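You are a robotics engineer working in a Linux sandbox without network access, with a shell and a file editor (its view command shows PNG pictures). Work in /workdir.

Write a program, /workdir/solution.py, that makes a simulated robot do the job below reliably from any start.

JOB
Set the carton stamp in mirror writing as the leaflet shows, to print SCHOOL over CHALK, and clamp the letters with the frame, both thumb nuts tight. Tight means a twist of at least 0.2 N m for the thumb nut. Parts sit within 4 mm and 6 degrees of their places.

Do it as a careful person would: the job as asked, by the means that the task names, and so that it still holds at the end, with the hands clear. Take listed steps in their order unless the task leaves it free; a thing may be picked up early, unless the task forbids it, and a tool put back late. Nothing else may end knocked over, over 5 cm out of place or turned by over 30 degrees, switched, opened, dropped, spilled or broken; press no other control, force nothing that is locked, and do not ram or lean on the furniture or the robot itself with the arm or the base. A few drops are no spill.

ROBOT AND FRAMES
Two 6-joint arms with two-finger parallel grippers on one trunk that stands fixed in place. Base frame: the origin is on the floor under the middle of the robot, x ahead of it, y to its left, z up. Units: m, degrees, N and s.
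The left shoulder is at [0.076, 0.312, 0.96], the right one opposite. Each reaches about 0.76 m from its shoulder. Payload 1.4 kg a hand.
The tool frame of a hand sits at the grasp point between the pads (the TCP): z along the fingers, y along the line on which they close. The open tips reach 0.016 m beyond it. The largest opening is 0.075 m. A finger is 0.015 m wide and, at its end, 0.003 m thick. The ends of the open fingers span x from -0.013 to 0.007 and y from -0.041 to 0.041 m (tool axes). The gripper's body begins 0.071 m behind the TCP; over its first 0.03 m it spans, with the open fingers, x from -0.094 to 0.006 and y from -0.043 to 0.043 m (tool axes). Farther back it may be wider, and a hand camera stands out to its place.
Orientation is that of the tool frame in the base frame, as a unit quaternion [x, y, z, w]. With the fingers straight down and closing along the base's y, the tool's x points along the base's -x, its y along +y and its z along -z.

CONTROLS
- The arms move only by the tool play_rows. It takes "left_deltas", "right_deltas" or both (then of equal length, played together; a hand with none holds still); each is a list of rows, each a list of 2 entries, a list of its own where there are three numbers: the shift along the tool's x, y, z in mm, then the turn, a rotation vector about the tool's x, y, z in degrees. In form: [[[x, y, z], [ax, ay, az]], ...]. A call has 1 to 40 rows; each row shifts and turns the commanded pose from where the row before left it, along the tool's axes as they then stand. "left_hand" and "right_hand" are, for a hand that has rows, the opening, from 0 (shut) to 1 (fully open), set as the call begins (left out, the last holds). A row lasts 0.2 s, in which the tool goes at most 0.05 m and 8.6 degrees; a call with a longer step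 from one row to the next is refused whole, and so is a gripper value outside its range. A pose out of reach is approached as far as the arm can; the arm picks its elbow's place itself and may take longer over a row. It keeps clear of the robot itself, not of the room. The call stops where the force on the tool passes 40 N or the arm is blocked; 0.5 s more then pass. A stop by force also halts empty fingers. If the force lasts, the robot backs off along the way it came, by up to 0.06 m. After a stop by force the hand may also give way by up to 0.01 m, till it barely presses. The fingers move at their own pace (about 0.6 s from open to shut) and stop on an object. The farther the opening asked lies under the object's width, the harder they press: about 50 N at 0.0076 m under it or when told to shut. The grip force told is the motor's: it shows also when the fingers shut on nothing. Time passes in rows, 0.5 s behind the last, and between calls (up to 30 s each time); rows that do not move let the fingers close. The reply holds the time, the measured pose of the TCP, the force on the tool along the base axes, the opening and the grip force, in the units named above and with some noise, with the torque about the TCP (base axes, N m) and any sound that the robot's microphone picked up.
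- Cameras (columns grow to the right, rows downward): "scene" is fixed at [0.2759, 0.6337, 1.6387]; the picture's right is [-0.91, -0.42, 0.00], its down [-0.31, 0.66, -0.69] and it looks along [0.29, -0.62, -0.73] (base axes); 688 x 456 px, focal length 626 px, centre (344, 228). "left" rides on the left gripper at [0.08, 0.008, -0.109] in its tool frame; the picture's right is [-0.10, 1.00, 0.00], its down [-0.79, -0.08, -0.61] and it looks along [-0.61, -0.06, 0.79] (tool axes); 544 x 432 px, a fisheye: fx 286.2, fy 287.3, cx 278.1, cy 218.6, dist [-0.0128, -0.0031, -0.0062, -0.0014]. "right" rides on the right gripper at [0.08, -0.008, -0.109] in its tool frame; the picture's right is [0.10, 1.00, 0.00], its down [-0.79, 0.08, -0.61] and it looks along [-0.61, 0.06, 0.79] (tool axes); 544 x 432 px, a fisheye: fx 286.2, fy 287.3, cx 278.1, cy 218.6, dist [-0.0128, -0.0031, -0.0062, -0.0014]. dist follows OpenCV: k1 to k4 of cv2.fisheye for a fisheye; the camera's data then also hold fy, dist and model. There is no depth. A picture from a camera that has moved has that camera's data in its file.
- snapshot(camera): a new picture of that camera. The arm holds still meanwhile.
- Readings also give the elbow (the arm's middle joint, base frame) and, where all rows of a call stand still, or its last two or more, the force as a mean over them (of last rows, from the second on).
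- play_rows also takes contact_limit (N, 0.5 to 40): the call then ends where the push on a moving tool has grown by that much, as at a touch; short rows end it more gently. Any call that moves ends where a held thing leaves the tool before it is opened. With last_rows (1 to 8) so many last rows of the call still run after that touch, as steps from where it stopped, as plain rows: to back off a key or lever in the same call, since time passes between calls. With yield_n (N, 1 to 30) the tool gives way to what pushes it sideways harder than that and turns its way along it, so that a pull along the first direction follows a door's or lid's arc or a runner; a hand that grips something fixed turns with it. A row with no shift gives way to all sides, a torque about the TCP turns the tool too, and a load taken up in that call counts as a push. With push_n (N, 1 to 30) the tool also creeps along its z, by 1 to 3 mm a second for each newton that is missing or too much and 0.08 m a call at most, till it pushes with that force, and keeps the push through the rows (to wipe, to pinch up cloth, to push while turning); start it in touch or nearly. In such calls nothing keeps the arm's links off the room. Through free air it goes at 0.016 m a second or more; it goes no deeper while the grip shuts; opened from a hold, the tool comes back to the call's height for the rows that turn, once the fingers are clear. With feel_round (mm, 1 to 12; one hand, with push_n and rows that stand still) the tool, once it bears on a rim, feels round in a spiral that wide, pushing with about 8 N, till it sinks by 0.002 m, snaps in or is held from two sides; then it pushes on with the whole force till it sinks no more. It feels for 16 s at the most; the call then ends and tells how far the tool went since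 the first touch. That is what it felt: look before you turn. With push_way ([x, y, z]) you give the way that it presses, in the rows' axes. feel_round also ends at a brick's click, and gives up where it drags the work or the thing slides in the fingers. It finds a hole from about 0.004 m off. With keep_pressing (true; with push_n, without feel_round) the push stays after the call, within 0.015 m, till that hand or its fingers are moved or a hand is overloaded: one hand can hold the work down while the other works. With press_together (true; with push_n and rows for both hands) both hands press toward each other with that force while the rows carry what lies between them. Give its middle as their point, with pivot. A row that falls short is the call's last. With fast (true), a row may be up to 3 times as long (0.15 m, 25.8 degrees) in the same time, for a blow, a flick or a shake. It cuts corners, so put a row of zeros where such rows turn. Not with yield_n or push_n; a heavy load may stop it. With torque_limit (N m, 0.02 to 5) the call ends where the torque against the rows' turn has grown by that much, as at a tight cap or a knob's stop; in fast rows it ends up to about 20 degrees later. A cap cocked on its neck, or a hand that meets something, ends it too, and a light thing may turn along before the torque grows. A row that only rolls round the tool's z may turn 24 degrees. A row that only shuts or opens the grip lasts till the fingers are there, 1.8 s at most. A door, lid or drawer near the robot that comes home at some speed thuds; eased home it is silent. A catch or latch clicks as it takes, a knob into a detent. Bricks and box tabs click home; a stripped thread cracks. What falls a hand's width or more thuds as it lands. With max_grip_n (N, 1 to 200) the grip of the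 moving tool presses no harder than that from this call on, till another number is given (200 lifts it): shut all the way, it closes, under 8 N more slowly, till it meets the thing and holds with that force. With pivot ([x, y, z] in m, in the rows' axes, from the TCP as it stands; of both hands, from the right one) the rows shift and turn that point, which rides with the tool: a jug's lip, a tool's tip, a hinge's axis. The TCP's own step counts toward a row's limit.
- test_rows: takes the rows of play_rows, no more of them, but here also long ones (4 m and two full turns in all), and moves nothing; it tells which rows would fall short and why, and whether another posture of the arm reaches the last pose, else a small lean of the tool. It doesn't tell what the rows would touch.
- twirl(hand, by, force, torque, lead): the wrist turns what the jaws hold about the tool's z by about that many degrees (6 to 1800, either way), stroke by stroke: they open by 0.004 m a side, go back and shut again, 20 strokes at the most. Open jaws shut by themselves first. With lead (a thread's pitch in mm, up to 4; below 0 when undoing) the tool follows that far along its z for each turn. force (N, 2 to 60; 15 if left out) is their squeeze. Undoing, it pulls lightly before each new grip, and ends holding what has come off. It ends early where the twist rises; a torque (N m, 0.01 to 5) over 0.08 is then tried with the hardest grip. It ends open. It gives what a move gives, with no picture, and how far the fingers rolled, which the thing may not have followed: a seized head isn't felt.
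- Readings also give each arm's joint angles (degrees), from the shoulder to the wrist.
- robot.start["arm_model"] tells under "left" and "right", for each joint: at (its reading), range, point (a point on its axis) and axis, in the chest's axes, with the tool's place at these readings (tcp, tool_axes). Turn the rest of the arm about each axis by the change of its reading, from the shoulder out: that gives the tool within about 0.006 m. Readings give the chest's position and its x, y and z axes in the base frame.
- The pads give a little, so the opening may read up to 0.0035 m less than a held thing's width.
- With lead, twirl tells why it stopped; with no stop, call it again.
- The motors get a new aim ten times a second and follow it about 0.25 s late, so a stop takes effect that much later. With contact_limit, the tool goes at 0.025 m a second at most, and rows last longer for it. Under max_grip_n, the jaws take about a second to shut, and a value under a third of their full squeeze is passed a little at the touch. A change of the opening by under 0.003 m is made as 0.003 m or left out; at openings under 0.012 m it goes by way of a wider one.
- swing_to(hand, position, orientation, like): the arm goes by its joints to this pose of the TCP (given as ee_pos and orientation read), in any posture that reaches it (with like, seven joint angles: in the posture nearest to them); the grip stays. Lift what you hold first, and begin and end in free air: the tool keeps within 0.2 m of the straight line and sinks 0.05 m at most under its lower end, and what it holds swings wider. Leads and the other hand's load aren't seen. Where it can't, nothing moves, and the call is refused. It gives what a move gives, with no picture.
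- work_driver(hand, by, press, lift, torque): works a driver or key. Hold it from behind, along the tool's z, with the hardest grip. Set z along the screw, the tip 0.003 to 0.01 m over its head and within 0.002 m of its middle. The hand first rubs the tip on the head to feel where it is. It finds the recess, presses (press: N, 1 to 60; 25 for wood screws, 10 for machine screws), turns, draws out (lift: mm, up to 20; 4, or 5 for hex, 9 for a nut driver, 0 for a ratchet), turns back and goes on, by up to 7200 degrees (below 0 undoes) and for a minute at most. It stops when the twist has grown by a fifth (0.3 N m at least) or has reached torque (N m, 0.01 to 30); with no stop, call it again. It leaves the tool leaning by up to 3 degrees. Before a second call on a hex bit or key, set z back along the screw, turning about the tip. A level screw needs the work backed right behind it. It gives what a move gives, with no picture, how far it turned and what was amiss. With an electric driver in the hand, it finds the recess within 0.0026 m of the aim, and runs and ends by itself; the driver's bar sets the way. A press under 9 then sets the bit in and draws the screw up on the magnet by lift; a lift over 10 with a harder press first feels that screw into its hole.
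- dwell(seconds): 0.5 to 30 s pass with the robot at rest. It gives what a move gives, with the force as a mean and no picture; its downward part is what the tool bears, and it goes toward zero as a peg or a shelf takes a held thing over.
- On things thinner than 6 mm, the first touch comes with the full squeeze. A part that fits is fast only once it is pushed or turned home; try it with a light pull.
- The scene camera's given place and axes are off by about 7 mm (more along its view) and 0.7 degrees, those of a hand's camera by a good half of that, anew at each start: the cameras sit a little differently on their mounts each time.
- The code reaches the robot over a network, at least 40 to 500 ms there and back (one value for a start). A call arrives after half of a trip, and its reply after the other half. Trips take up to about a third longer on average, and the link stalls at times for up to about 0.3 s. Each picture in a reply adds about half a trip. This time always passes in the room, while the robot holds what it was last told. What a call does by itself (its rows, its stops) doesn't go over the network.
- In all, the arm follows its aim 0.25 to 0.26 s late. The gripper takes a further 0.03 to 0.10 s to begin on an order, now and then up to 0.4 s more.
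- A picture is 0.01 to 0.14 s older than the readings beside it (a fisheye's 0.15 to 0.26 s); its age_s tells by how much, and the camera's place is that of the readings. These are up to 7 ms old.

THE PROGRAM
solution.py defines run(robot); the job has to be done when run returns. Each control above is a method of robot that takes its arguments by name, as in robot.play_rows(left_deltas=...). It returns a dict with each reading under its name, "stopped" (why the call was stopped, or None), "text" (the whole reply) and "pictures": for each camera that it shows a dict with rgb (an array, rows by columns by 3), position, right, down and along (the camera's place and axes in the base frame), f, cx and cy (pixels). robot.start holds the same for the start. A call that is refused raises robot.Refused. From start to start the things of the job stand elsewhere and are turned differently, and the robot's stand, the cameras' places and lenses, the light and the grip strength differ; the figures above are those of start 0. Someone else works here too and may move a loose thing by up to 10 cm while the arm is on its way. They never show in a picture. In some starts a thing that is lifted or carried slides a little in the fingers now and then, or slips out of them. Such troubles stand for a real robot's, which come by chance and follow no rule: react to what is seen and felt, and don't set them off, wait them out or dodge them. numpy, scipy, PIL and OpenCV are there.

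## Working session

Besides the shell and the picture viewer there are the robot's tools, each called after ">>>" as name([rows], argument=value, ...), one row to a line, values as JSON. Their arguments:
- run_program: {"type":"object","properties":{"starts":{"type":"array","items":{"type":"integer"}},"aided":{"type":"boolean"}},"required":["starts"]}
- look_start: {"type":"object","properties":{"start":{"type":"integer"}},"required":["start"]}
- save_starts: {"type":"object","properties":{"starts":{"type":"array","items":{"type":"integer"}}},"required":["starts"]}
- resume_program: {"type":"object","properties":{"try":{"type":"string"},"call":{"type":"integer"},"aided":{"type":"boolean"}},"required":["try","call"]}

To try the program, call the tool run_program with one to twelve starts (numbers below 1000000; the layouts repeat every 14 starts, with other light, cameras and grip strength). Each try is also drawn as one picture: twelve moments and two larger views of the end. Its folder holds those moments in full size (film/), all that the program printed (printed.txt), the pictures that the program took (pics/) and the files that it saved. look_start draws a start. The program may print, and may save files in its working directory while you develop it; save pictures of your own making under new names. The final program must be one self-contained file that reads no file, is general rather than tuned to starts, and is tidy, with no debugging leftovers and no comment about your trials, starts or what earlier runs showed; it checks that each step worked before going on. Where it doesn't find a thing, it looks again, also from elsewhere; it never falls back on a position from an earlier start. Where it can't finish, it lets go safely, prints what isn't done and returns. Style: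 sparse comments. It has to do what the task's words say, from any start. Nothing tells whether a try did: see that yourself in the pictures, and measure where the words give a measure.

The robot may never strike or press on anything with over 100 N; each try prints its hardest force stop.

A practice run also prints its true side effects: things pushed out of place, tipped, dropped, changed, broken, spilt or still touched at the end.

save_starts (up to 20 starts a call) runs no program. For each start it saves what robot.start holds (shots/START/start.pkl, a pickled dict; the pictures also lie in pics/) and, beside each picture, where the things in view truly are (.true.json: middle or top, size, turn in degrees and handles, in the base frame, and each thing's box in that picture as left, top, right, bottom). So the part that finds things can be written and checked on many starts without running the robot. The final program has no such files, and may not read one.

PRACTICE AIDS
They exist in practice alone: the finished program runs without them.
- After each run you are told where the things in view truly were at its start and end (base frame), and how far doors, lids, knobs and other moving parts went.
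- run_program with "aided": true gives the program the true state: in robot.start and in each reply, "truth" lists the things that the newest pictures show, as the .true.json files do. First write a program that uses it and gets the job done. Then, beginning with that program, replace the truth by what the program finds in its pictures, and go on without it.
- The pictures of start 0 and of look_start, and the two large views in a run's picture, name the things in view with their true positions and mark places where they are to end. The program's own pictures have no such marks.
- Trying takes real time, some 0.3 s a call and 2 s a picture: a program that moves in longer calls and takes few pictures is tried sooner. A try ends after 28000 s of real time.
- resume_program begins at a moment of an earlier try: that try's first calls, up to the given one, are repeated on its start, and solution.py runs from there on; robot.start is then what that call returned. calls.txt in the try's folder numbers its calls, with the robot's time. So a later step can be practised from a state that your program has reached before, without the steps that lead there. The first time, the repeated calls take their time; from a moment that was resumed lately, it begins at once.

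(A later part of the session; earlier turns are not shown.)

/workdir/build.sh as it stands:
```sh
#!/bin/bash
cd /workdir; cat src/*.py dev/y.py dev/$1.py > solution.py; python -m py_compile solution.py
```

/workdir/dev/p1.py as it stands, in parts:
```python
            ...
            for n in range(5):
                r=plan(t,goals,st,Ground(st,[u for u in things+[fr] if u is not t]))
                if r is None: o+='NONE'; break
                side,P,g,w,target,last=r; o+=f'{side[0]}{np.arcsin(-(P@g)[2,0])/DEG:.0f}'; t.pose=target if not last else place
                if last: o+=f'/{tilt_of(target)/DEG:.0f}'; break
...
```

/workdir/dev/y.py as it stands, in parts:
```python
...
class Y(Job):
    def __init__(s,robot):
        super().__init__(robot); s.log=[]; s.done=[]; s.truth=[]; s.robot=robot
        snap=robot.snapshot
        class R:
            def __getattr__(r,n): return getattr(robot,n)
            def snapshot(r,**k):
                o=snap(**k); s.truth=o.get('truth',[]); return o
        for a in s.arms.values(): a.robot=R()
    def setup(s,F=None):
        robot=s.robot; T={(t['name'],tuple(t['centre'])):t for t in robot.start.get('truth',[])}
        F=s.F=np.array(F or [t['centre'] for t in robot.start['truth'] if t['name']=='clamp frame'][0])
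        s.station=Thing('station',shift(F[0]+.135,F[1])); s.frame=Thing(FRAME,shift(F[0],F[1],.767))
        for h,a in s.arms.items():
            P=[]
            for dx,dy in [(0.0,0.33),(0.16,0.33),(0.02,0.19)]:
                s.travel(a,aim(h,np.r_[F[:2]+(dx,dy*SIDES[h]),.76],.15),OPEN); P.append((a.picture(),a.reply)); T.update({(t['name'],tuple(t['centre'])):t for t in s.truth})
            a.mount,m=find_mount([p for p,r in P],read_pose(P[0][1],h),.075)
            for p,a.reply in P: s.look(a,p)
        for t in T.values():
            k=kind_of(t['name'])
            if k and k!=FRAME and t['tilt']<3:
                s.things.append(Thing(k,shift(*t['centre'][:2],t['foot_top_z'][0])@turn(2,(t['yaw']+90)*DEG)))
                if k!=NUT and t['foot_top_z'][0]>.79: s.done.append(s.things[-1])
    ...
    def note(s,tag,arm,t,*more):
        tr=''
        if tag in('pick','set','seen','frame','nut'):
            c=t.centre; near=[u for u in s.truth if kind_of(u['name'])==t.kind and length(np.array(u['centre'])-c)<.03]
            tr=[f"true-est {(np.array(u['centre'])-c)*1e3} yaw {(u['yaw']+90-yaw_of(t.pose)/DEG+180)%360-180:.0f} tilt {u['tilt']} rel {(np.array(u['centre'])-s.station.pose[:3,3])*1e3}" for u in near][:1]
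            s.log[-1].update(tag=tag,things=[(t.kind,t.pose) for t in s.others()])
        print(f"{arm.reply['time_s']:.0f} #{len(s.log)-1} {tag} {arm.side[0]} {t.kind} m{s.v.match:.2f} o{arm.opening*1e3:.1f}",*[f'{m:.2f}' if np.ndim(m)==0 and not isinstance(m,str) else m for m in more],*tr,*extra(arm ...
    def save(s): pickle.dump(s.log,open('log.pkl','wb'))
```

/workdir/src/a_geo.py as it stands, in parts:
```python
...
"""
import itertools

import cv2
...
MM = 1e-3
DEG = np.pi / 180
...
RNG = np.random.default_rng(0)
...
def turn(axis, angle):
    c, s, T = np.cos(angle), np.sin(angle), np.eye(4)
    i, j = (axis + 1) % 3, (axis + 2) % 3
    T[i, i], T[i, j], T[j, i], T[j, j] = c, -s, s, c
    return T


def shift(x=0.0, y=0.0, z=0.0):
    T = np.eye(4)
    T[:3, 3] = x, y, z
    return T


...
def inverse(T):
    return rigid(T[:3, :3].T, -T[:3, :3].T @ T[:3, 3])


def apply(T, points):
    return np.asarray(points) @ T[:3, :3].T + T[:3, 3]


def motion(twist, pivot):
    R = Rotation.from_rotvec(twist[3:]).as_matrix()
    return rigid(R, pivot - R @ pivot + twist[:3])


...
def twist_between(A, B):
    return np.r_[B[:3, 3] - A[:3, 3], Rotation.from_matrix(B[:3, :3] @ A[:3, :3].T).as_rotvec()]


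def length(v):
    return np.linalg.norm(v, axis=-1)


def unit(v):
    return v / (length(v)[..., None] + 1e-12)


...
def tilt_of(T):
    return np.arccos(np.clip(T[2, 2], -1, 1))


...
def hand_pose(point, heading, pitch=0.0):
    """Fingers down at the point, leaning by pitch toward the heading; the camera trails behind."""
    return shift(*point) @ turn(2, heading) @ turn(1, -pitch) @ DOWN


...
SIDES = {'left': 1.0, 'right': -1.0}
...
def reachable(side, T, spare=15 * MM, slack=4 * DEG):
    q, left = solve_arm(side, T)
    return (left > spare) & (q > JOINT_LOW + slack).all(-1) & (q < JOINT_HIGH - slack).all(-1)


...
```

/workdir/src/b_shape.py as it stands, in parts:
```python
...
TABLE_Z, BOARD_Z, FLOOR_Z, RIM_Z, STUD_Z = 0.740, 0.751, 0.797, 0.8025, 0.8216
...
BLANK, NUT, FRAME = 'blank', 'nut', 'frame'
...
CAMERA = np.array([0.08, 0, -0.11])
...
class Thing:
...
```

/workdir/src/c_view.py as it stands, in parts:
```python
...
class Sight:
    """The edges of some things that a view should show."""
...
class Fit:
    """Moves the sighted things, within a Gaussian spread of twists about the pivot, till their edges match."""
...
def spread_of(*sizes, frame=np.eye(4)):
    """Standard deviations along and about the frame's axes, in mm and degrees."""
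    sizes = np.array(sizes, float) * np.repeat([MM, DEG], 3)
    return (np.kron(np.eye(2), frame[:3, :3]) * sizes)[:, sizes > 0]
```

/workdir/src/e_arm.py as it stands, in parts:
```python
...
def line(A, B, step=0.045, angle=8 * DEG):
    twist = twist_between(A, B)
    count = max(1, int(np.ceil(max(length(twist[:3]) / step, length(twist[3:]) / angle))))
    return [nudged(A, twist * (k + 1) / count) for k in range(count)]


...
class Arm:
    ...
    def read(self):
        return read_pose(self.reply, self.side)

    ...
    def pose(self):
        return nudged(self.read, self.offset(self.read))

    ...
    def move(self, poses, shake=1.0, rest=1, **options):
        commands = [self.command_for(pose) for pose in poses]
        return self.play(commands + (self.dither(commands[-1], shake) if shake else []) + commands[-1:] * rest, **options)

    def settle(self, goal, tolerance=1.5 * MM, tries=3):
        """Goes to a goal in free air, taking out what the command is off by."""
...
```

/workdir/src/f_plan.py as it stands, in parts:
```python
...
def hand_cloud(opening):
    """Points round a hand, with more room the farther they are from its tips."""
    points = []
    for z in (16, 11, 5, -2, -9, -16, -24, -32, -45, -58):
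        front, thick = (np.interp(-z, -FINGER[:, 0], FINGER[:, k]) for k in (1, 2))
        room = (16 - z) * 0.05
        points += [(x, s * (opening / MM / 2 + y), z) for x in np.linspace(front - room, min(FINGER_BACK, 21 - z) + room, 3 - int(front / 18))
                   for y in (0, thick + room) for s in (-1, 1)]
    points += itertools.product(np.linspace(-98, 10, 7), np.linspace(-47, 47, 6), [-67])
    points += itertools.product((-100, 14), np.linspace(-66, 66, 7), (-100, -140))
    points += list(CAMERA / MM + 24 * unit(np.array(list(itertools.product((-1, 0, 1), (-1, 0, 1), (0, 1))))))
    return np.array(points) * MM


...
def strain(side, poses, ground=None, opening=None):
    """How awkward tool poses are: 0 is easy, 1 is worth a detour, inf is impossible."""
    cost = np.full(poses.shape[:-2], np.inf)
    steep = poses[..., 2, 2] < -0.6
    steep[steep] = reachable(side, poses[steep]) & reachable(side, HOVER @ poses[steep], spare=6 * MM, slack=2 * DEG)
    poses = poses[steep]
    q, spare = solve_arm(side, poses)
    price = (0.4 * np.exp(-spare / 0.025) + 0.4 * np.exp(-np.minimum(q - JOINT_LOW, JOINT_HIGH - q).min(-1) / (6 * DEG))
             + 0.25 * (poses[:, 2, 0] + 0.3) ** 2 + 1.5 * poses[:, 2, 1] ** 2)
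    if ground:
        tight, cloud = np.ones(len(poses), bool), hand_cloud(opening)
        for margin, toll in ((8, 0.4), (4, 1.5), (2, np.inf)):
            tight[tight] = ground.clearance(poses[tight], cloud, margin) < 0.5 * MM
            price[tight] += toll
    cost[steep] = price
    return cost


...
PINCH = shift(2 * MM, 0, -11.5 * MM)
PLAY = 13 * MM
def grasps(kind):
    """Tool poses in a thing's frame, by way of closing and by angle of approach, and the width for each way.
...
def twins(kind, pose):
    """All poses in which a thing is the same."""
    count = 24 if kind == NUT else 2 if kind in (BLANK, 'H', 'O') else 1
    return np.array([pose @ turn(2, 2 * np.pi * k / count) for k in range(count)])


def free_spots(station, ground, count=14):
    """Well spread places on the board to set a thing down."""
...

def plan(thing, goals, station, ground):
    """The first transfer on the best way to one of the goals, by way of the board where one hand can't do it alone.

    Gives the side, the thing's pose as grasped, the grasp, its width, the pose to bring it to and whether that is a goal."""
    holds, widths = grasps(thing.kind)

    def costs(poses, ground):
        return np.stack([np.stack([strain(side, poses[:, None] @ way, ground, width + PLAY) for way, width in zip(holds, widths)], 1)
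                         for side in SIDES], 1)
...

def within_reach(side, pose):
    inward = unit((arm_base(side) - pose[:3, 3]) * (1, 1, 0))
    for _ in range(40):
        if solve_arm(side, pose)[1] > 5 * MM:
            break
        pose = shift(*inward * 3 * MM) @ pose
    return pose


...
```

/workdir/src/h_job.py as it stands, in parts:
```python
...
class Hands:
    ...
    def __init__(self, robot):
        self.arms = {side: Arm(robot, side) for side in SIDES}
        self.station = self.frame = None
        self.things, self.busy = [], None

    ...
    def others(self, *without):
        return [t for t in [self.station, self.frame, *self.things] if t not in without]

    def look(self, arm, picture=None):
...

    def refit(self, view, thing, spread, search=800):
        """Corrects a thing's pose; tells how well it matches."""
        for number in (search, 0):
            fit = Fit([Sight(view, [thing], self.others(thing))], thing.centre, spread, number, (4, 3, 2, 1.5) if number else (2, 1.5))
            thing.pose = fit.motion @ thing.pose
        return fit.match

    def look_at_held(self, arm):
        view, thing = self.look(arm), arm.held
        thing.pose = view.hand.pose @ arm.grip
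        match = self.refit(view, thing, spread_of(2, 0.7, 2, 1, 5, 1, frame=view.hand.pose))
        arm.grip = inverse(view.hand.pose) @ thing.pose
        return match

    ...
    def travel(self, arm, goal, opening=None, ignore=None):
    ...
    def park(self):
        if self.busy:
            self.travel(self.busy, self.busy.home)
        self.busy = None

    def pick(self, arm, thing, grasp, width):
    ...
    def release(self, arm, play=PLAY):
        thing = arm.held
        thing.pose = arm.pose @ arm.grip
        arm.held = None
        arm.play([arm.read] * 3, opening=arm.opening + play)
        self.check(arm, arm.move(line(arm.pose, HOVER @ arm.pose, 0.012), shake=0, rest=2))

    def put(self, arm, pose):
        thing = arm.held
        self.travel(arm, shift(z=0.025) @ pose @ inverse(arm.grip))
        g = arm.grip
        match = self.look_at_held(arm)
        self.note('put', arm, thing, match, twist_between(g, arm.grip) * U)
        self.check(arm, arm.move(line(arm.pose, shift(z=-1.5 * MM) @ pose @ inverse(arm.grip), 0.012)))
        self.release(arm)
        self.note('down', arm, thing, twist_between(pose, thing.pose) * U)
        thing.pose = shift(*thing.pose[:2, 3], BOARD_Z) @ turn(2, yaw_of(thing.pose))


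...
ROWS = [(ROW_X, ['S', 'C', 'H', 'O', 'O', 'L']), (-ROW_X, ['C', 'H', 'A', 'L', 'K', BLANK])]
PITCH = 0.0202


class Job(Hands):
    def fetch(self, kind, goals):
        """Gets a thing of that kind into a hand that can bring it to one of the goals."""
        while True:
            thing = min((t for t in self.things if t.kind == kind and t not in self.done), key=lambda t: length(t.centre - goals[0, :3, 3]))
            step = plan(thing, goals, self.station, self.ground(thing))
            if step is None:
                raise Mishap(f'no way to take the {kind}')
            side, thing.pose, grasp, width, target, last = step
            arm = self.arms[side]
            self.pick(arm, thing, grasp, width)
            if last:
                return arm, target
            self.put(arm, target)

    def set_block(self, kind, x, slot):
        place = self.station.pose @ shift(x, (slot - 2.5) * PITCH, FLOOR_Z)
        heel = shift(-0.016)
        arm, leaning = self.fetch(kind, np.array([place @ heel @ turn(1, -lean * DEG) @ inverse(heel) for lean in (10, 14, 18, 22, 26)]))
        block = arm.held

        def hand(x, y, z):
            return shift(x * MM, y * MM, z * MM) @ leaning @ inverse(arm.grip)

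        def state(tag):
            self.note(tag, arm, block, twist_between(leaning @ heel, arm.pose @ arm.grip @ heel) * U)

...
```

View /workdir/tmp/a.png

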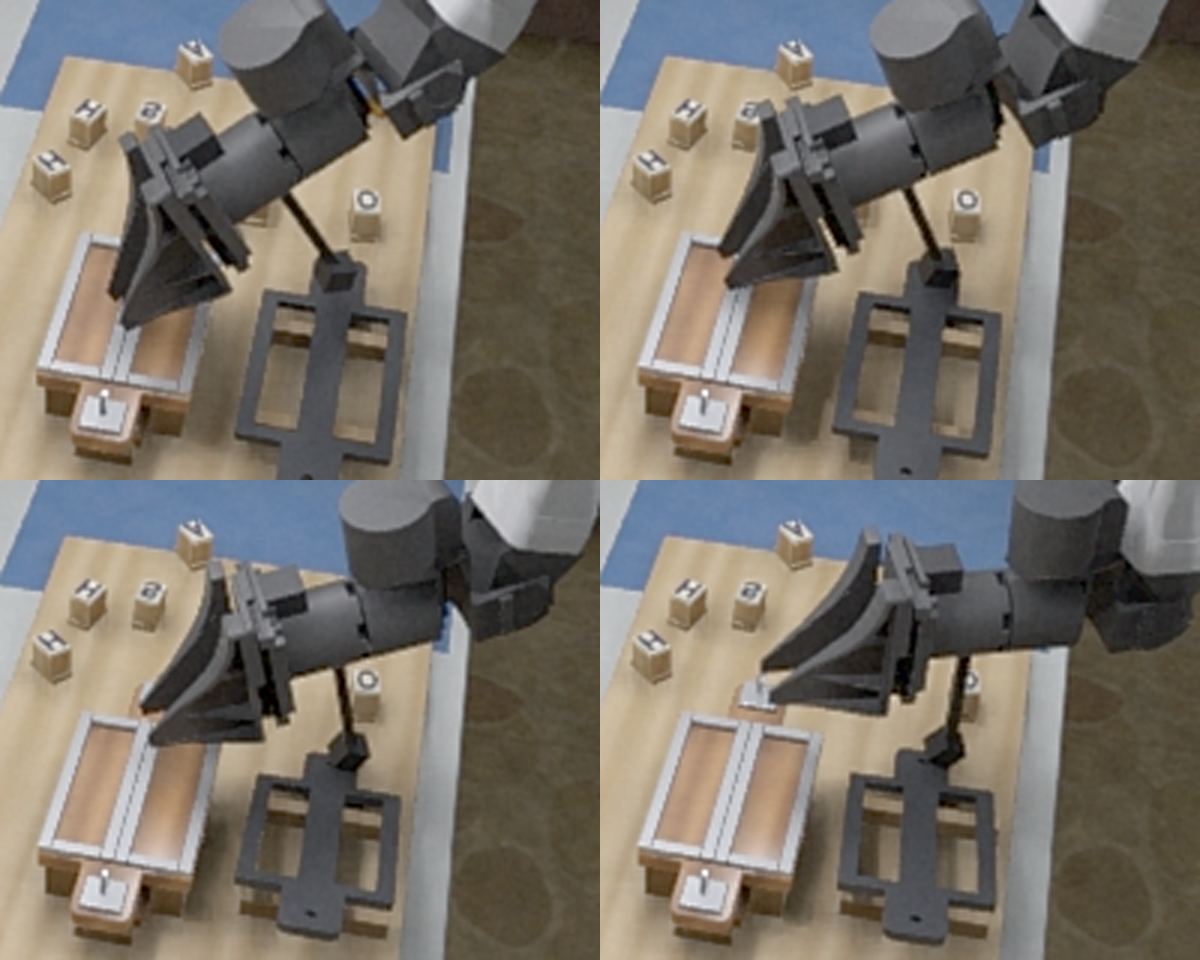

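```bash
cd /workdir && python - <<'E'
p='src/f_plan.py'; s=open(p).read()
s=s.replace("""    points += list(CAMERA / MM + 24 * unit(np.array(list(itertools.product((-1, 0, 1), (-1, 0, 1), (0, 1))))))
""","""    lens = shift(*CAMERA / MM) @ turn(1, -37.7 * DEG)
    points += list(apply(lens, list(itertools.product((-14, 14), (-22, -7, 7, 22), (-24, -10, 4)))))
""")
s=s.replace("poses[..., 2, 2] < -0.6","poses[..., 2, 2] < -0.5")
a=s.index("def plan("); b=s.index("def within_reach")
s=s[:a]+'''def quirks(count):
    """Small departures from a square grasp, and their prices."""
    twists = RNG.uniform(-1, 1, (count, 6)) * (4 * MM, 0, 2 * MM, 20 * DEG, 4 * DEG, 20 * DEG) - (0, 0, 2 * MM, 0, 0, 0)
    twists[:, 3::2] *= RNG.uniform(0.2, 1, (count, 1))
    return (np.array([motion(twist, -PINCH[:3, 3]) for twist in twists]),
            0.3 + (length(twists[:, 3::2]) / (20 * DEG)) ** 2 + 0.2 * (length(twists[:, :3]) / (5 * MM)) ** 2)


Step = collections.namedtuple('Step', 'side start grasp width target last cost')


def plan(thing, goals, prices, station, ground):
    """The first transfer on the best way to one of the goals, by way of the board where one grasp won't do."""
    holds, widths = grasps(thing.kind)

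    def costs(poses, ground, quirk=np.eye(4)):
        return np.stack([np.stack([strain(side, poses[..., None, :, :] @ way @ quirk, ground, width + PLAY)
                                   for way, width in zip(holds, widths)], -2) for side in SIDES], -3)

    def best(table):
        return np.unravel_index(np.argmin(table), table.shape)

    starts = twins(thing.kind, thing.pose)
    here, quirk = costs(starts, ground), np.eye(4)
    final = costs(goals, None) + np.reshape(prices, (-1, 1, 1, 1))
    final[:, :, 2:] = final[..., 6:] = np.inf
    finish, relay = final.min(0), np.full(here.shape[1:], np.inf)
    spots = free_spots(station, ground) if (here + finish).min() > 1.2 else []
    if spots:
        rests = [np.eye(4)]
        if tilt_of(thing.pose) > 100 * DEG:
            rests += [shift(z=0.0127 if thing.kind == NUT else 0.0098) @ turn(0, s * np.pi / 2) @ shift(z=-0.01) for s in (-1, 1)]
        nodes = np.array([shift(*spot) @ turn(2, yaw) @ rest for spot in spots for yaw in np.arange(0, 360, 20) * DEG for rest in rests])
        there, leans = costs(nodes, ground), np.arange(-3, 4)
        put = np.array([np.roll(there, -k, -1) + 0.15 * k ** 2 for k in leans])
        for _ in range(3):
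            onward = put + 1 + (there + np.minimum(finish, relay)).min((1, 2, 3))[:, None, None, None]
            relay = onward.min((0, 1))
    total = here + np.minimum(finish, relay)
    if spots and total.min() > np.min(relay, where=np.isfinite(relay), initial=9) + 1.5:
        options, tolls = quirks(600 // len(starts[::2]))
        odd = costs(starts[::2], ground, options[:, None, None]) + relay + tolls[:, None, None, None, None]
        if odd.min() < total.min():
            k = best(odd)[0]
            starts, total, quirk, finish = starts[::2], odd[k], options[k], finish + np.inf
    if not np.isfinite(total.min()):
        return None
    start, arm, way, angle = best(total)
    grasp, last = holds[way, angle] @ quirk, finish[arm, way, angle] <= relay[arm, way, angle]
    if last:
        target = goals[np.argmin(final[:, arm, way, angle])]
    else:
        lean, node = best(onward[..., arm, way, angle])
        target = nodes[node] @ holds[way, (angle + leans[lean]) % 48] @ inverse(holds[way, angle])
    return Step(list(SIDES)[arm], starts[start], grasp, widths[way], target, last, total.min())


'''+s[b:]
open(p,'w').write(s)
p='src/a_geo.py'; s=open(p).read()
s=s.replace("import itertools\n","import collections\nimport itertools\n")
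open(p,'w').write(s)
p='src/h_job.py'; s=open(p).read()
s=s.replace("def fetch(self, kind, goals):","def fetch(self, kind, goals, prices):")
s=s.replace("plan(thing, goals, self.station","plan(thing, goals, prices, self.station")
s=s.replace("side, thing.pose, grasp, width, target, last = step","side, thing.pose, grasp, width, target, last, _ = step")
s=s.replace("for lean in (10, 14, 18, 22, 26)]))","for lean in LEANS]), ((LEANS - 10) / 11) ** 2)")
s=s.replace("PITCH = 0.0202\n","PITCH = 0.0202\nLEANS = np.array([10, 13, 16, 19, 22, 25])\n")
s=s.replace("""        self.travel(arm, shift(z=0.025) @ pose @ inverse(arm.grip))
""","""
        def hand(height):
            return shift(z=BOARD_Z + height - Thing(thing.kind, pose).lowest) @ pose @ inverse(arm.grip)

        self.travel(arm, hand(0.025))
""")
s=s.replace("shift(z=-1.5 * MM) @ pose @ inverse(arm.grip)","hand(-1.5 * MM)")
open(p,'w').write(s)
p='dev/p1.py'; s=open(p).read()
s=s.replace("for lean in (10, 14, 18, 22, 26)","for lean in LEANS").replace("plan(t,goals,","plan(t,goals,((LEANS-10)/11)**2,").replace("side,P,g,w,target,last=r; o+=f'{side[0]}{np.arcsin(-(P@g)[2,0])/DEG:.0f}'","side,P,g,w,target,last,c=r; o+=(f'({c:.1f})' if c>2 else '')+f'{side[0]}{np.arcsin(-(P@g)[2,0])/DEG:.0f}'")
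open(p,'w').write(s)
E
cd dev; OMP_NUM_THREADS=1 OPENBLAS_NUM_THREADS=1 python p1.py 0 1 2 3 4 5 6 7 8 9 10 11 12 13; cd ..; ./build.sh e8
```

```text
0 [0.42, -0.12] S:(2.5)r36r23/10 C:l23r30/10 H:r30/10 O:l23r30/10 O:r38/10 L:l38/16 C:r38/10 H:r23/10 A:r8/10 L:l23r30/10 K:l38/10 b:l38r30/10 1.8s
1 [0.47, -0.02] S:(2.4)r31r37/16 C:(2.1)l15r38/19 H:r38/19 O:l38/22 O:r38/22 L:l38/19 C:l38/16 H:r38/10 A:r38/10 L:l15l38/10 K:l38/10 b:l53l38/10 1.8s
2 [0.42, -0.17] S:r30/10 C:l23r23/10 H:r23/10 O:l23r30/10 O:r30/10 L:l45r30/10 H:r38r15/10 A:r23/10 L:l45r15/10 K:l38/16 b:l38/10 1.6s
3 [0.42, -0.02] S:r23r38/10 C:l38/13 H:r38/10 O:l38/10 O:r38/10 L:l38/10 C:l45r23/10 H:r38/10 A:r30r30/10 L:l30/10 K:l30l30/10 b:l23/10 1.3s
4 [0.47, -0.17] S:r30r30/13 C:l53r30/13 H:r30/13 O:l23r38/13 O:r45r38/13 L:l30r37/16 C:r38/10 H:r23/10 A:r23/10 L:l30r30/10 K:l56r23/10 1.6s
5 [0.37, -0.02] S:r30/10 C:l30l37/10 H:(2.1)r27r30/10 O:l30/10 O:r38/10 L:l30/10 C:l23r30/10 H:r23/10 A:r15r23/10 b:l23/10 1.5s
6 [0.42, -0.17] S:r0/10 C:l23r23/10 H:r30/10 O:l45r30/10 O:r30/10 L:l23r30/10 C:r53r15/10 H:r30/10 A:r15/10 L:l30r23/10 K:l38/16 b:l38/10 1.5s
7 [0.47, -0.12] S:r45r38/13 C:l53r38/13 H:(2.1)r53r38/13 O:l53r38/16 O:r38/16 L:r38/16 C:l15r30/10 H:r30/10 A:r8/10 L:l30r30/10 b:l38/16 1.2s
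8 [0.42, -0.07] S:(2.2)r33r30/10 C:l23r38/10 H:r38/10 O:l38/16 O:r38/10 L:l38/10 C:l38/13 H:r23/10 L:l38r38/10 b:l30/10 1.0s
9 [0.42, -0.12] S:r38r23/10 C:l23r30/10 H:r30/10 O:l23r30/10 O:r30/10 L:l38r38/10 C:l30r23/10 H:r30/10 A:r23/10 L:l15r23/10 K:l45r23/10 b:l38/10 1.9s
10 [0.37, -0.02] S:r23/10 C:l38/10 H:r30r30/10 O:l30/10 O:r38/10 L:l30/10 C:l38r23/10 H:NONE A:r15r23/10 L:l15l23/10 K:l23/10 b:l23/10 1.9s
11 [0.42, -0.07] S:r38r23/10 C:l15r38/10 H:r38r38/10 O:l38r38/10 O:r38/10 L:l38/10 C:l38/13 H:r23/10 A:r8/10 L:l38/10 K:l38r30/10 b:l30/10 1.5s
12 [0.37, -0.12] S:(2.2)r38/10 C:l23r23/10 H:r23/10 O:l38/10 O:r38/10 L:l30r23/10 C:l30r23/10 H:r15/10 A:r23/10 L:l38/10 K:l38/10 1.5s
13 [0.42, -0.17] S:r15/10 C:l23r23/10 H:r30/10 O:r38/10 O:r0/10 L:l23r30/10 C:l30r23/10 H:r38/10 A:r38r23/10 L:l45r23/10 K:l53r23/10 1.7s
```

>>> run_program(starts=[9], aided=true)

```text
start 9: the program ran to its end; ended at 609 s after 258 calls; force stops 0; side effects: none; picture: runs/013_start9/film.png
truly, at the start (base frame, m): letter s block middle [0.626, -0.296, 0.766], turned -43.0 degrees; letter c block middle [0.56, 0.106, 0.766], turned 58.0 degrees; letter h block middle [0.434, -0.353, 0.766], turned -44.0 degrees; letter o block middle [0.489, 0.221, 0.766], turned 22.0 degrees; letter o block middle [0.42, -0.3, 0.766], turned -90.0 degrees; letter l block middle [0.625, 0.111, 0.766], turned 159.0 degrees; letter c block middle [0.54, 0.056, 0.766], turned -48.0 degrees; letter h block middle [0.595, -0.372, 0.766], turned -9.0 degrees; letter a block middle [0.488, -0.487, 0.755], turned 69.0 degrees; letter l block middle [0.442, 0.269, 0.755], turned 179.0 degrees; letter k block middle [0.618, 0.041, 0.766], turned 148.0 degrees; blank block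 middle [0.557, 0.215, 0.764], turned 88.0 degrees; clamp frame middle [0.42, -0.12, 0.771], turned -90.0 degrees; thumb nut middle [0.42, 0.18, 0.758], turned -90.0 degrees; thumb nut middle [0.388, -0.421, 0.758], turned 170.0 degrees; letter r block middle [0.49, -0.3, 0.766], turned 0.0 degrees
truly, at the end (base frame, m): letter s block middle [0.58, -0.171, 0.812], turned -90.0 degrees; letter c block middle [0.528, -0.171, 0.812], turned -90.0 degrees; letter h block middle [0.528, -0.151, 0.812], turned 90.0 degrees; letter o block middle [0.581, -0.092, 0.812], turned -90.0 degrees; letter o block middle [0.58, -0.112, 0.812], turned -90.0 degrees; letter l block middle [0.58, -0.072, 0.812], turned -90.0 degrees; letter c block middle [0.58, -0.151, 0.812], turned -90.0 degrees; letter h block middle [0.58, -0.131, 0.812], turned 90.0 degrees; letter a block middle [0.528, -0.131, 0.812], turned -90.0 degrees; letter l block middle [0.528, -0.112, 0.812], turned -90.0 degrees; letter k block middle [0.528, -0.092, 0.812], turned -90.0 degrees; blank block middle [0.528, -0.072, 0.81], turned 90.0 degrees; clamp frame middle [0.42, -0.12, 0.771], turned -90.0 degrees; thumb nut middle [0.42, 0.18, 0.758], turned -90.0 degrees; thumb nut middle [0.388, -0.421, 0.758], turned 170.0 degrees; letter r block middle [0.49, -0.3, 0.766], turned 0.0 degrees
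-0.9 -1.2  1.2  0.1 -0.  -0. ]
470 #51 put l L m0.67 o25.0 0.62 [-0.7  0.1  0.4 -0.3 -0.3  0. ]
477 #51 down l L m0.67 o38.0 [ 1.4 -0.5  0.1 -0.2 -0.4 -0.3]
485 #52 pick r L m0.70 o39.0 0.72 true-est [0.3 0.  0.9] yaw -1 tilt 0 rel [-159.  164.  766.]
490 #52 shut r L m0.70 o25.1 [0.7 0.4 0.  0.1 0.6 0.3]
495 #53 over r L m0.86 o25.0 0.59 [ 0.2  0.1 -0.  -0.2 -0.2 -0.3]
498 #53 low r L m0.86 o25.0 [ 6.9  4.   8.5 -0.3 -0.1  0.1]
500 #53 floor r L m0.86 o25.0 [ 7.3  5.5  1.7  0.1 -0.7  0.1]
502 #53 home r L m0.86 o25.0 [ 0.5 -1.1 -0.3  0.6 -1.4  0.2]
502 #54 seen r L m0.79 o25.0 [ 0.3  1.  -0.   4.1 -1.3  1.1] true-est [-0.  -1.3  0.5] yaw -0 tilt 11 rel [-29.   9. 815.]
506 #55 set r L m0.81 o35.0 0.68 [ 0.8  0.2 -1.   0.2 -2.3 -0.5] true-est [-1.1 -1.2  1.5] yaw 1 tilt 0 rel [-27.   9. 812.]
517 #56 pick l K m0.79 o38.0 0.68 true-est [-0.  -0.8 -0. ] yaw -1 tilt 0 rel [ 63. 161. 766.]
525 #56 shut l K m0.79 o25.0 [ 0.6  0.7  0.3  0.   0.3 -0.3]
530 #57 put l K m0.67 o25.0 0.53 [ 1.4  0.3  0.1 -0.8  8.7  0.5]
537 #57 down l K m0.67 o38.0 [ 0.9  0.7  0.2  0.5  0.1 -0.1]
545 #58 pick r K m0.69 o39.0 0.74 true-est [ 0.  -0.7  0.9] yaw -1 tilt 0 rel [-159.  165.  766.]
552 #58 shut r K m0.69 o25.0 [-0.8 -1.4 -0.8  0.1 -0.2  0.2]
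557 #59 over r K m0.86 o25.0 0.57 [-1.3  0.  -1.   0.1 -0.3  0.2]
561 #59 low r K m0.86 o25.0 [ 5.6  4.   9.  -0.1 -0.1  0.1]
562 #59 floor r K m0.86 o25.0 [ 9.   6.7  4.7  0.1 -0.7  0.2]
565 #59 home r K m0.86 o25.0 [-0.1 -0.9 -0.3  0.8 -0.9  0. ]
565 #60 seen r K m0.79 o25.0 [ 0.2 -1.1  0.4  2.2 -0.9  0.5] true-est [-0.1 -0.7  0.2] yaw -0 tilt 11 rel [-29.  28. 815.]
568 #61 set r K m0.81 o35.0 0.60 [ 0.8  0.6 -0.9  1.4 -1.9 -0.5] true-est [-1.2 -1.5  1.4] yaw 1 tilt 0 rel [-27.  29. 812.]
579 #62 pick l blank m0.64 o38.0 0.78 true-est [-0.1 -1.8 -1.3] yaw 179 tilt 0 rel [  2. 335. 764.]
584 #62 shut l blank m0.64 o25.0 [ 0.9 -0.5  1.   0.   0.1  0.1]
588 #63 over l blank m0.78 o25.0 0.72 [ 2.4 -0.   0.7 -0.1  0.9  0.1]
591 #63 low l blank m0.78 o25.0 [ 5.1  4.   8.4  0.1  0.3 -0.2]
594 #63 beside l blank m0.78 o25.0 [ 7.7 -2.4  9.5  0.1 -0.3  0.3]
595 #63 floor l blank m0.78 o25.0 [ 8.4 -2.1  3.2 -0.2 -0.6  0.2]
598 #63 home l blank m0.78 o25.0 [-1.2 -3.4  1.2 -0.1 -0.5  0.1]
598 #64 seen l blank m0.68 o25.0 [ 0.3 -2.7  1.2  0.6 -1.1  0.1] true-est [-0.6  0.2  0.2] yaw -180 tilt 10 rel [-29.  48. 814.]
602 #65 set l blank m0.76 o34.8 0.69 [-1.2 -0.5  2.2 -2.1  0.9 -1.2] true-est [ 0.1 -2.5 -1.9] yaw -179 tilt 0 rel [-27.  48. 810.]
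```

```bash
cd /workdir && grep -E " (floor|home|set|put) " runs/013_start9/printed.txt | cut -c1-150 | head -36; tail -3 runs/013_start9/calls.txt | cut -c1-200
```

```text
48 #7 put r S m0.87 o18.9 0.54 [ 1.  -0.   1.6 -0.2 -0.4 -0.8]
79 #9 floor r S m0.76 o25.1 [10.2  6.8  5.2  0.1 -0.9  0. ]
81 #9 home r S m0.76 o25.1 [ 1.5 -0.2  0.1  0.5 -1.4  0.4]
85 #11 set r S m0.71 o35.1 0.73 [-0.2  1.2  0.1  2.  -0.6 -0.9] true-est [ 0.2 -0.2  0.3] yaw 1 tilt 0 rel [ 26. -50. 812.]
110 #13 put l C m0.73 o25.0 0.60 [ 2.2 -0.2  1.6  0.6  0.8 -0.1]
141 #15 put r C m0.58 o25.0 0.58 [ 0.2 -0.1 -1.2 -0.2  1.5  0.1]
175 #17 floor r C m0.74 o25.0 [ 8.9  6.5  3.4  0.1 -0.8  0. ]
178 #17 home r C m0.74 o25.0 [ 0.7 -1.4  0.6  0.3 -0.7  0.2]
182 #19 set r C m0.66 o35.0 0.71 [ 0.7  0.2 -0.1  0.5 -2.4 -1.3] true-est [-0.2 -0.8  0.5] yaw 1 tilt 0 rel [ 26. -31. 812.]
208 #21 floor r H m0.69 o25.0 [ 7.4  5.9  1.8  0.1 -0.4 -0.2]
210 #21 home r H m0.69 o25.0 [-0.1 -0.8  0.9  0.5 -1.   0.2]
214 #23 set r H m0.70 o35.0 0.65 [ 0.2 -0.   0.   0.3 -1.2 -1. ] true-est [-1.  -0.8  0.4] yaw -179 tilt 0 rel [ 25. -11. 812.]
237 #25 floor r O m0.74 o25.0 [ 8.9  5.1  1.4  0.3 -0.6 -0. ]
240 #25 home r O m0.74 o25.0 [ 0.4 -1.7  0.4  0.6 -1.   0.4]
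243 #27 set r O m0.69 o35.0 0.68 [-0.7  0.6 -0.2  1.7  0.9  1.2] true-est [ 0.4 -1.2  0.7] yaw -1 tilt 0 rel [ 26.   9. 812.]
275 #29 floor l O m0.73 o25.0 [ 7.   4.8  0.9 -0.1 -0.2  0.1]
277 #29 home l O m0.73 o25.0 [ 0.2 -2.3  1.4 -0.1 -0.8  0.3]
281 #31 set l O m0.74 o34.8 0.65 [ 0.3 -0.8  0.3 -1.  -0.5  1.5] true-est [-0.3  0.2  0.2] yaw -2 tilt 0 rel [ 26.  30. 812.]
295 #33 put l L m0.64 o25.1 0.78 [-0.5 -0.2 -0.4  0.7  0.2  0.2]
329 #35 floor r L m0.75 o25.0 [ 7.9 -0.1  3.5  0.6 -0.6  0.3]
331 #35 home r L m0.75 o25.0 [-0.1 -0.5  0.   0.6 -0.9  0.3]
335 #37 set r L m0.73 o35.0 0.66 [-1.5 -2.5  0.5 -0.5  1.9  0.7] true-est [-0.1 -0.1 -0. ] yaw -1 tilt 0 rel [ 25.  48. 812.]
373 #39 floor r C m0.81 o25.0 [ 9.3  5.   4.  -0.1 -0.6 -0.1]
376 #39 home r C m0.81 o25.0 [ 1.1 -1.5 -0.6  0.6 -1.2  0.2]
380 #41 set r C m0.80 o35.0 0.68 [-0.   0.5 -0.7  0.8 -0.9 -0.4] true-est [-0.7 -0.8  1.1] yaw 0 tilt 0 rel [-27. -51. 812.]
406 #43 floor r H m0.84 o25.0 [ 8.1  6.3  1.8  0.3 -0.6  0. ]
409 #43 home r H m0.84 o25.0 [ 0.5 -1.9  0.6  0.5 -1.6  0.4]
413 #45 set r H m0.80 o34.8 0.72 [ 0.5  1.1 -1.   1.1 -1.7 -1.1] true-est [-1.  -1.5  1.4] yaw -179 tilt 0 rel [-27. -31. 812.]
446 #47 floor r A m0.83 o25.0 [ 9.   6.1  3.5  0.2 -0.7  0. ]
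449 #47 home r A m0.83 o25.0 [ 0.6 -1.7 -0.2  0.5 -1.2  0.1]
453 #49 set r A m0.79 o35.0 0.67 [ 0.3 -0.4 -0.4  0.2 -1.3 -1.1] true-est [-0.8 -0.5  0.8] yaw 1 tilt 0 rel [-27. -11. 812.]
470 #51 put l L m0.67 o25.0 0.62 [-0.7  0.1  0.4 -0.3 -0.3  0. ]
500 #53 floor r L m0.86 o25.0 [ 7.3  5.5  1.7  0.1 -0.7  0.1]
502 #53 home r L m0.86 o25.0 [ 0.5 -1.1 -0.3  0.6 -1.4  0.2]
506 #55 set r L m0.81 o35.0 0.68 [ 0.8  0.2 -1.   0.2 -2.3 -0.5] true-est [-1.1 -1.2  1.5] yaw 1 tilt 0 rel [-27.   9. 812.]
530 #57 put l K m0.67 o25.0 0.53 [ 1.4  0.3  0.1 -0.8  8.7  0.5]
256 601.6 s play_rows
257 601.9 s snapshot
258 608.5 s play_rows
```

View /workdir/runs/013_start9/film.png

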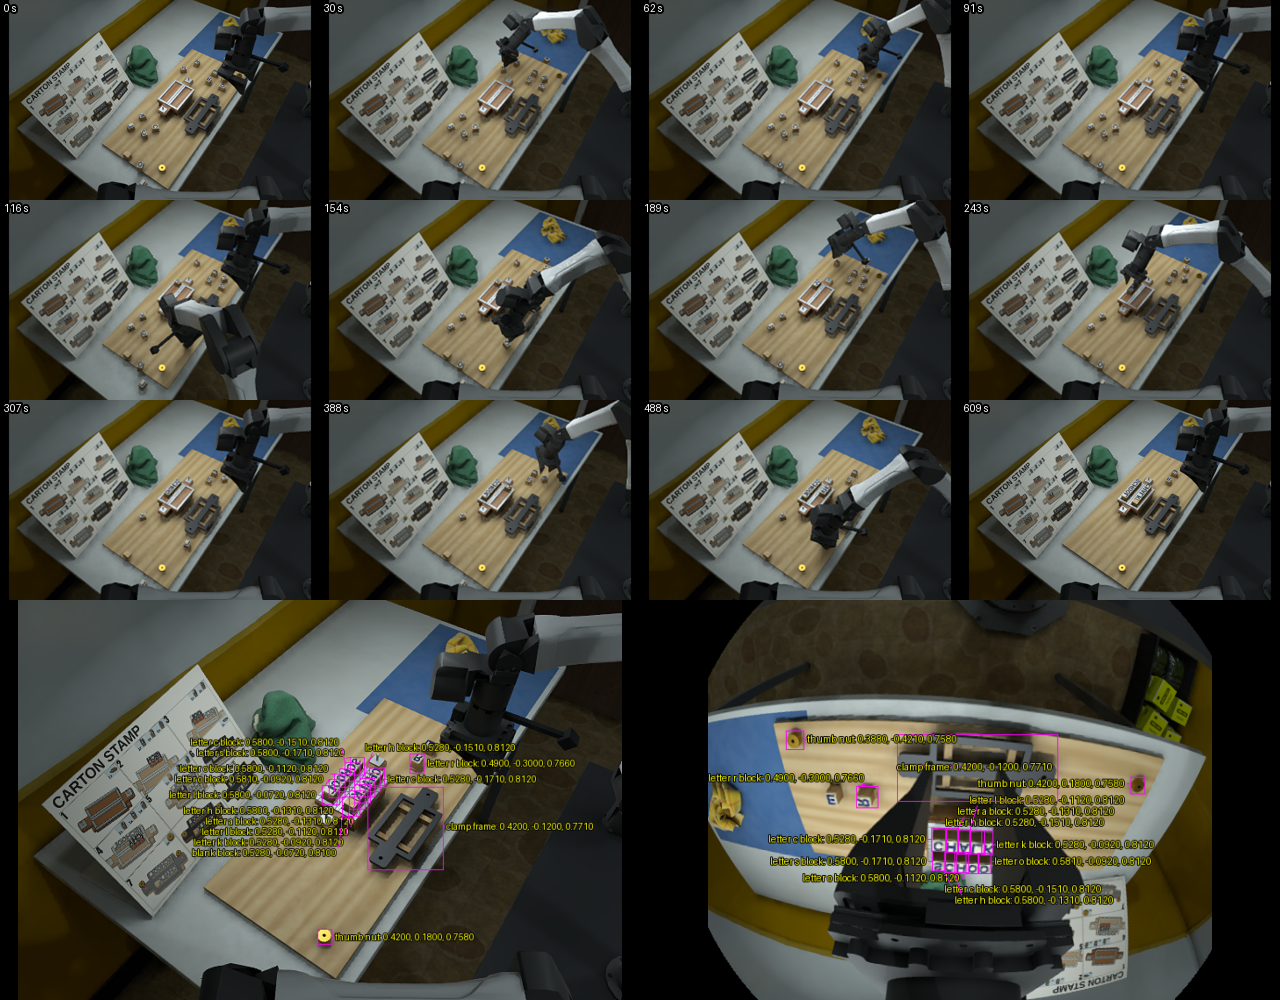

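```bash
cd /workdir/dev && cat > p4.py <<'E'
from lib import *
for F in [(.42,-.12),(.47,-.02),(.42,-.17),(.42,-.02),(.47,-.17),(.37,-.02),(.47,-.12),(.42,-.07),(.37,-.12)]:
    out=[]
    for side in SIDES:
        s=SIDES[side]
        for spare in (15,6):
          for b in range(0,30):
            ok=[a for a in range(-20,51,5) if all(reachable(side,shift(F[0]+.135,F[1],z)@turn(1,-b*DEG)@hand_pose((0,s*.086,.004),-s*np.pi/2,a*DEG)@PINCH,spare*MM,2*DEG) for z in (.803,.838)) and reachable(side,shift(F[0],F[1],.767)@hand_pose((0,s*.086,.004),-s*np.pi/2,a*DEG)@PINCH)]
            if ok: out.append(f'{side[0]} sp{spare} b{b} a{ok[0]}..{ok[-1]}'); break
    print(F,out)
E
OMP_NUM_THREADS=1 python p4.py; cd ..
python - <<'E'
p='dev/y.py'; s=open(p).read()
s=s.replace("""        super().__init__(robot); s.log""","""        if not robot.start.get('pictures'): robot.start['pictures']={h:robot.snapshot(camera=h)['pictures'][h] for h in SIDES}
        super().__init__(robot); s.log""")
s=s.replace("""        s.station=Thing('station',shift(F[0]+.135,F[1])); s.frame=Thing(FRAME,shift(F[0],F[1],.767))
        for h,a in s.arms.items():
""","""        s.station=Thing('station',shift(F[0]+.135,F[1])); s.frame=Thing(FRAME,shift(F[0],F[1],.767) if not framed else shift(F[0]+.135,F[1],RIM_Z))
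        if filled:
            s.things=[Thing(k,s.station.pose@shift(x-.001,-.051+.0198*i,FLOOR_Z)) for x,row in ROWS for i,k in enumerate(row)]; s.done=list(s.things)
        for h,a in s.arms.items():
            if h not in sides: continue
""").replace("def setup(s,F=None):","def setup(s,F=None,filled=False,framed=False,sides=SIDES):").replace("if k and k!=FRAME and t['tilt']<3:","if k and k!=FRAME and t['tilt']<3 and not(filled and t['foot_top_z'][0]>.79):")
open(p,'w').write(s)
p='src/h_job.py'; s=open(p).read()
s=s.replace("def refit(self, view, thing, spread, search=800):","def refit(self, view, thing, spread, pivot=None):")
s=s.replace("""        for number in (search, 0):
            fit = Fit([Sight(view, [thing], self.others(thing))], thing.centre, spread, number, (4, 3, 2, 1.5) if number else (2, 1.5))
""","""        pivot = thing.centre if pivot is None else pivot
        for stage in ((800,), (0, (2, 1.5))):
            fit = Fit([Sight(view, [thing], self.others(thing))], pivot, spread, *stage)
""")
s=s.replace("frame=view.hand.pose))","frame=view.hand.pose), apply(view.hand.pose, -PINCH[:3, 3]))")
open(p,'w').write(s)
E
cat > dev/e10.py <<'E'
def run(robot):
    j=Y(robot)
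    try:
        j.setup((.42,-.12,0),filled=True,sides=['right']); a=j.arms['right']; f=j.frame
        grasp=hand_pose((0,-.086,.004),np.pi/2,30*DEG)@PINCH
        place=j.station.pose@shift(-.0005,-.0005,RIM_Z)
        def st(tag,look=True):
            m=j.look_at_held(a) if look else 0
            f.pose=a.pose@a.grip
            j.note('frame',a,f,tag,m,twist_between(place,f.pose)*U,'grip',twist_between(inverse(grasp),a.grip)*U,a.reply['right_force'])
        j.pick(a,f,grasp,.04); st('shut')
        a.move(line(a.pose,shift(z=.03)@a.pose,.01)); st('lifted')
        hand=lambda x,y,z: shift(x*MM,y*MM,z*MM)@place@inverse(a.grip)
        j.travel(a,hand(0,0,45)); st('over')
        a.settle(hand(0,0,32),1*MM); st('hover')
        a.settle(hand(0,0,29),1*MM); st('hover')
        for z in (22,16,10,4,-3):
            a.move([hand(0,0,z)]); st(f'z{z}')
        j.release(a); v=j.look(a); j.note('frame',a,f,j.refit(v,f,spread_of(1,1,2,2,2,1)),twist_between(place,f.pose)*U)
        j.park()
    except Mishap as e: print('MISHAP',e)
    finally: j.save()
E
./build.sh e10
```

```text
(0.42, -0.12) ['l sp15 b0 a50..50', 'l sp6 b0 a50..50', 'r sp15 b0 a15..50', 'r sp6 b0 a5..50']
(0.47, -0.02) ['l sp15 b8 a50..50', 'l sp6 b6 a50..50', 'r sp15 b7 a50..50', 'r sp6 b5 a50..50']
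(0.42, -0.17) ['l sp15 b6 a50..50', 'l sp6 b3 a50..50', 'r sp15 b0 a0..50', 'r sp6 b0 a-10..50']
(0.42, -0.02) ['l sp15 b0 a40..50', 'l sp6 b0 a30..50', 'r sp15 b0 a30..50', 'r sp6 b0 a25..50']
(0.47, -0.17) ['l sp15 b20 a50..50', 'l sp6 b17 a50..50', 'r sp15 b10 a10..35', 'r sp6 b8 a10..35']
(0.37, -0.02) ['l sp15 b0 a10..50', 'l sp6 b0 a10..50', 'r sp15 b0 a5..50', 'r sp6 b0 a0..50']
(0.47, -0.12) ['l sp15 b14 a50..50', 'l sp6 b11 a50..50', 'r sp15 b9 a30..45', 'r sp6 b7 a30..45']
(0.42, -0.07) ['l sp15 b0 a45..50', 'l sp6 b0 a40..50', 'r sp15 b0 a25..50', 'r sp6 b0 a15..50']
(0.37, -0.12) ['l sp15 b0 a35..50', 'l sp6 b0 a30..50', 'r sp15 b0 a-20..50', 'r sp6 b0 a-20..50']
```

>>> resume_program(try="013_start9", call=258, aided=true)

```text
start 9: the program ran to its end; ended at 682 s after 40 calls; force stops 0; side effects: none; picture: runs/014_start9/film.png
truly, at the start (base frame, m): letter s block middle [0.626, -0.296, 0.766], turned -43.0 degrees; letter c block middle [0.56, 0.106, 0.766], turned 58.0 degrees; letter h block middle [0.434, -0.353, 0.766], turned -44.0 degrees; letter o block middle [0.489, 0.221, 0.766], turned 22.0 degrees; letter o block middle [0.42, -0.3, 0.766], turned -90.0 degrees; letter l block middle [0.625, 0.111, 0.766], turned 159.0 degrees; letter c block middle [0.54, 0.056, 0.766], turned -48.0 degrees; letter h block middle [0.595, -0.372, 0.766], turned -9.0 degrees; letter a block middle [0.488, -0.487, 0.755], turned 69.0 degrees; letter l block middle [0.442, 0.269, 0.755], turned 179.0 degrees; letter k block middle [0.618, 0.041, 0.766], turned 148.0 degrees; blank block middle [0.557, 0.215, 0.764], turned 88.0 degrees; clamp frame middle [0.42, -0.12, 0.771], turned -90.0 degrees; thumb nut middle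 [0.42, 0.18, 0.758], turned -90.0 degrees; thumb nut middle [0.388, -0.421, 0.758], turned 170.0 degrees; letter r block middle [0.49, -0.3, 0.766], turned 0.0 degrees
truly, at the end (base frame, m): letter s block middle [0.581, -0.17, 0.812], turned -90.0 degrees; letter c block middle [0.529, -0.17, 0.812], turned -90.0 degrees; letter h block middle [0.529, -0.15, 0.812], turned 90.0 degrees; letter o block middle [0.581, -0.091, 0.812], turned -90.0 degrees; letter o block middle [0.581, -0.11, 0.812], turned -90.0 degrees; letter l block middle [0.581, -0.071, 0.812], turned -90.0 degrees; letter c block middle [0.581, -0.15, 0.812], turned -90.0 degrees; letter h block middle [0.581, -0.13, 0.812], turned 90.0 degrees; letter a block middle [0.529, -0.13, 0.812], turned -90.0 degrees; letter l block middle [0.529, -0.11, 0.812], turned -90.0 degrees; letter k block middle [0.529, -0.091, 0.812], turned -90.0 degrees; blank block middle [0.529, -0.071, 0.81], turned 90.0 degrees; clamp frame middle [0.555, -0.119, 0.807], turned -90.0 degrees; thumb nut middle [0.42, 0.18, 0.758], turned -90.0 degrees; thumb nut middle [0.388, -0.421, 0.758], turned 170.0 degrees; carton stamp mount middle [0.555, -0.12, 0.787], turned -90.0 degrees
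626 #3 pick r frame m0.72 o53.0 0.66 true-est [ 0.1 -0.2  0.2] yaw -0 tilt 0 rel [-135.    0.  771.]
634 #3 shut r frame m0.72 o39.1 [ 1.2 -0.2  0.4 -0.   0.1 -0.1]
634 #4 frame r frame m0.80 o39.1 shut 0.59 [-134.7    0.6  -35.4    0.     0.     0.2] grip [ 1.7  0.3  1.2 -0.1  0.1 -0.3] [-0.9, -0.7, -0.1] true-est [ 0.2 -0.1  0. ] yaw -0 tilt 0 rel [-135.    0.  771.]
638 #5 frame r frame m0.83 o39.1 lifted 0.73 [-138.    -1.2  -11.    -0.7    0.4    0.2] grip [ 1.3  0.3  1.5 -0.  -0.  -0.2] [1.1, -1.0, -1.4] true-est [ 0.5 -0.4 -0.4] yaw -0 tilt 1 rel [-138.   -2.  795.]
642 #6 frame r frame m0.76 o39.1 over 0.61 [-0.1 -1.1 45.6 -1.2 -0.1  0. ] grip [ 1.4  0.2  1.5 -0.   0.  -0.3] [-6.2, -0.3, -1.8] true-est [-0.3  0.5 -0.9] yaw -0 tilt 1 rel [ -1.  -1. 851.]
650 #7 frame r frame m0.77 o39.1 hover 0.48 [-1.1 -2.1 29.4  0.   0.6  0. ] grip [ 1.3  0.2  1.5 -0.1 -0.  -0.1] [-1.8, -0.5, -1.2] true-est [-0.4 -0.4 -0.7] yaw -0 tilt 1 rel [ -2.  -3. 835.]
658 #8 frame r frame m0.72 o39.1 hover 0.52 [-1.1 -0.9 23.  -0.2  0.4 -0.3] grip [ 1.5  0.1  1.7 -0.1  0.1 -0.1] [-2.9, 0.0, -2.1] true-est [-0.5 -0.6 -0.3] yaw 0 tilt 0 rel [ -2.  -2. 829.]
661 #9 frame r frame m0.68 o39.1 z22 0.61 [ 0.9 -1.2 24.9 -0.1 -0.   0.2] grip [ 1.6  0.2  1.5 -0.   0.1 -0.2] [-1.3, 0.7, -1.6] true-est [-0.4 -0.4 -0.2] yaw -0 tilt 0 rel [  0.  -2. 831.]
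664 #10 frame r frame m0.68 o39.1 z16 0.49 [ 1.   0.7 20.4  0.3  0.2 -0. ] grip [ 1.  -0.2  1.3 -0.1 -0.3  0.1] [1.0, -0.8, -0.7] true-est [-0.5 -0.2 -0.7] yaw 0 tilt 0 rel [  0.   0. 826.]
667 #11 frame r frame m0.65 o39.1 z10 0.36 [-1.5 -1.9  9.7 -1.2  0.5  0.8] grip [ 3.4  1.4 -0.4 -0.6  0.5 -0.5] [2.6, 0.5, -1.2] true-est [ 1.   2.3 -1. ] yaw -1 tilt 1 rel [ -1.   0. 815.]
670 #12 frame r frame m0.69 o39.1 z4 0.42 [ 0.9 -0.5  7.5  0.2  1.9 -0.7] grip [ 2.6  0.  -1.1 -1.4 -0.1  1. ] [2.7, -0.1, -1.4] true-est [-0.5  2.  -1.9] yaw 1 tilt 0 rel [  0.   1. 812.]
673 #13 frame r frame m0.66 o39.1 z-3 0.51 [ 0.5  0.5  2.2 -0.1 -1.5  0.5] grip [ 1.6  0.3  1.1 -0.4  0.1 -0.2] [-3.3, -0.7, -1.3] true-est [ 0.1  1.  -0.5] yaw -0 tilt 2 rel [  0.   1. 808.]
677 #14 frame r frame m0.64 o52.1 0.53 [ 0.5  2.1  1.2 -0.1 -0.2  0.3] true-est [ 0.1 -0.6 -0.6] yaw -0 tilt 0 rel [  0.   1. 807.]
```

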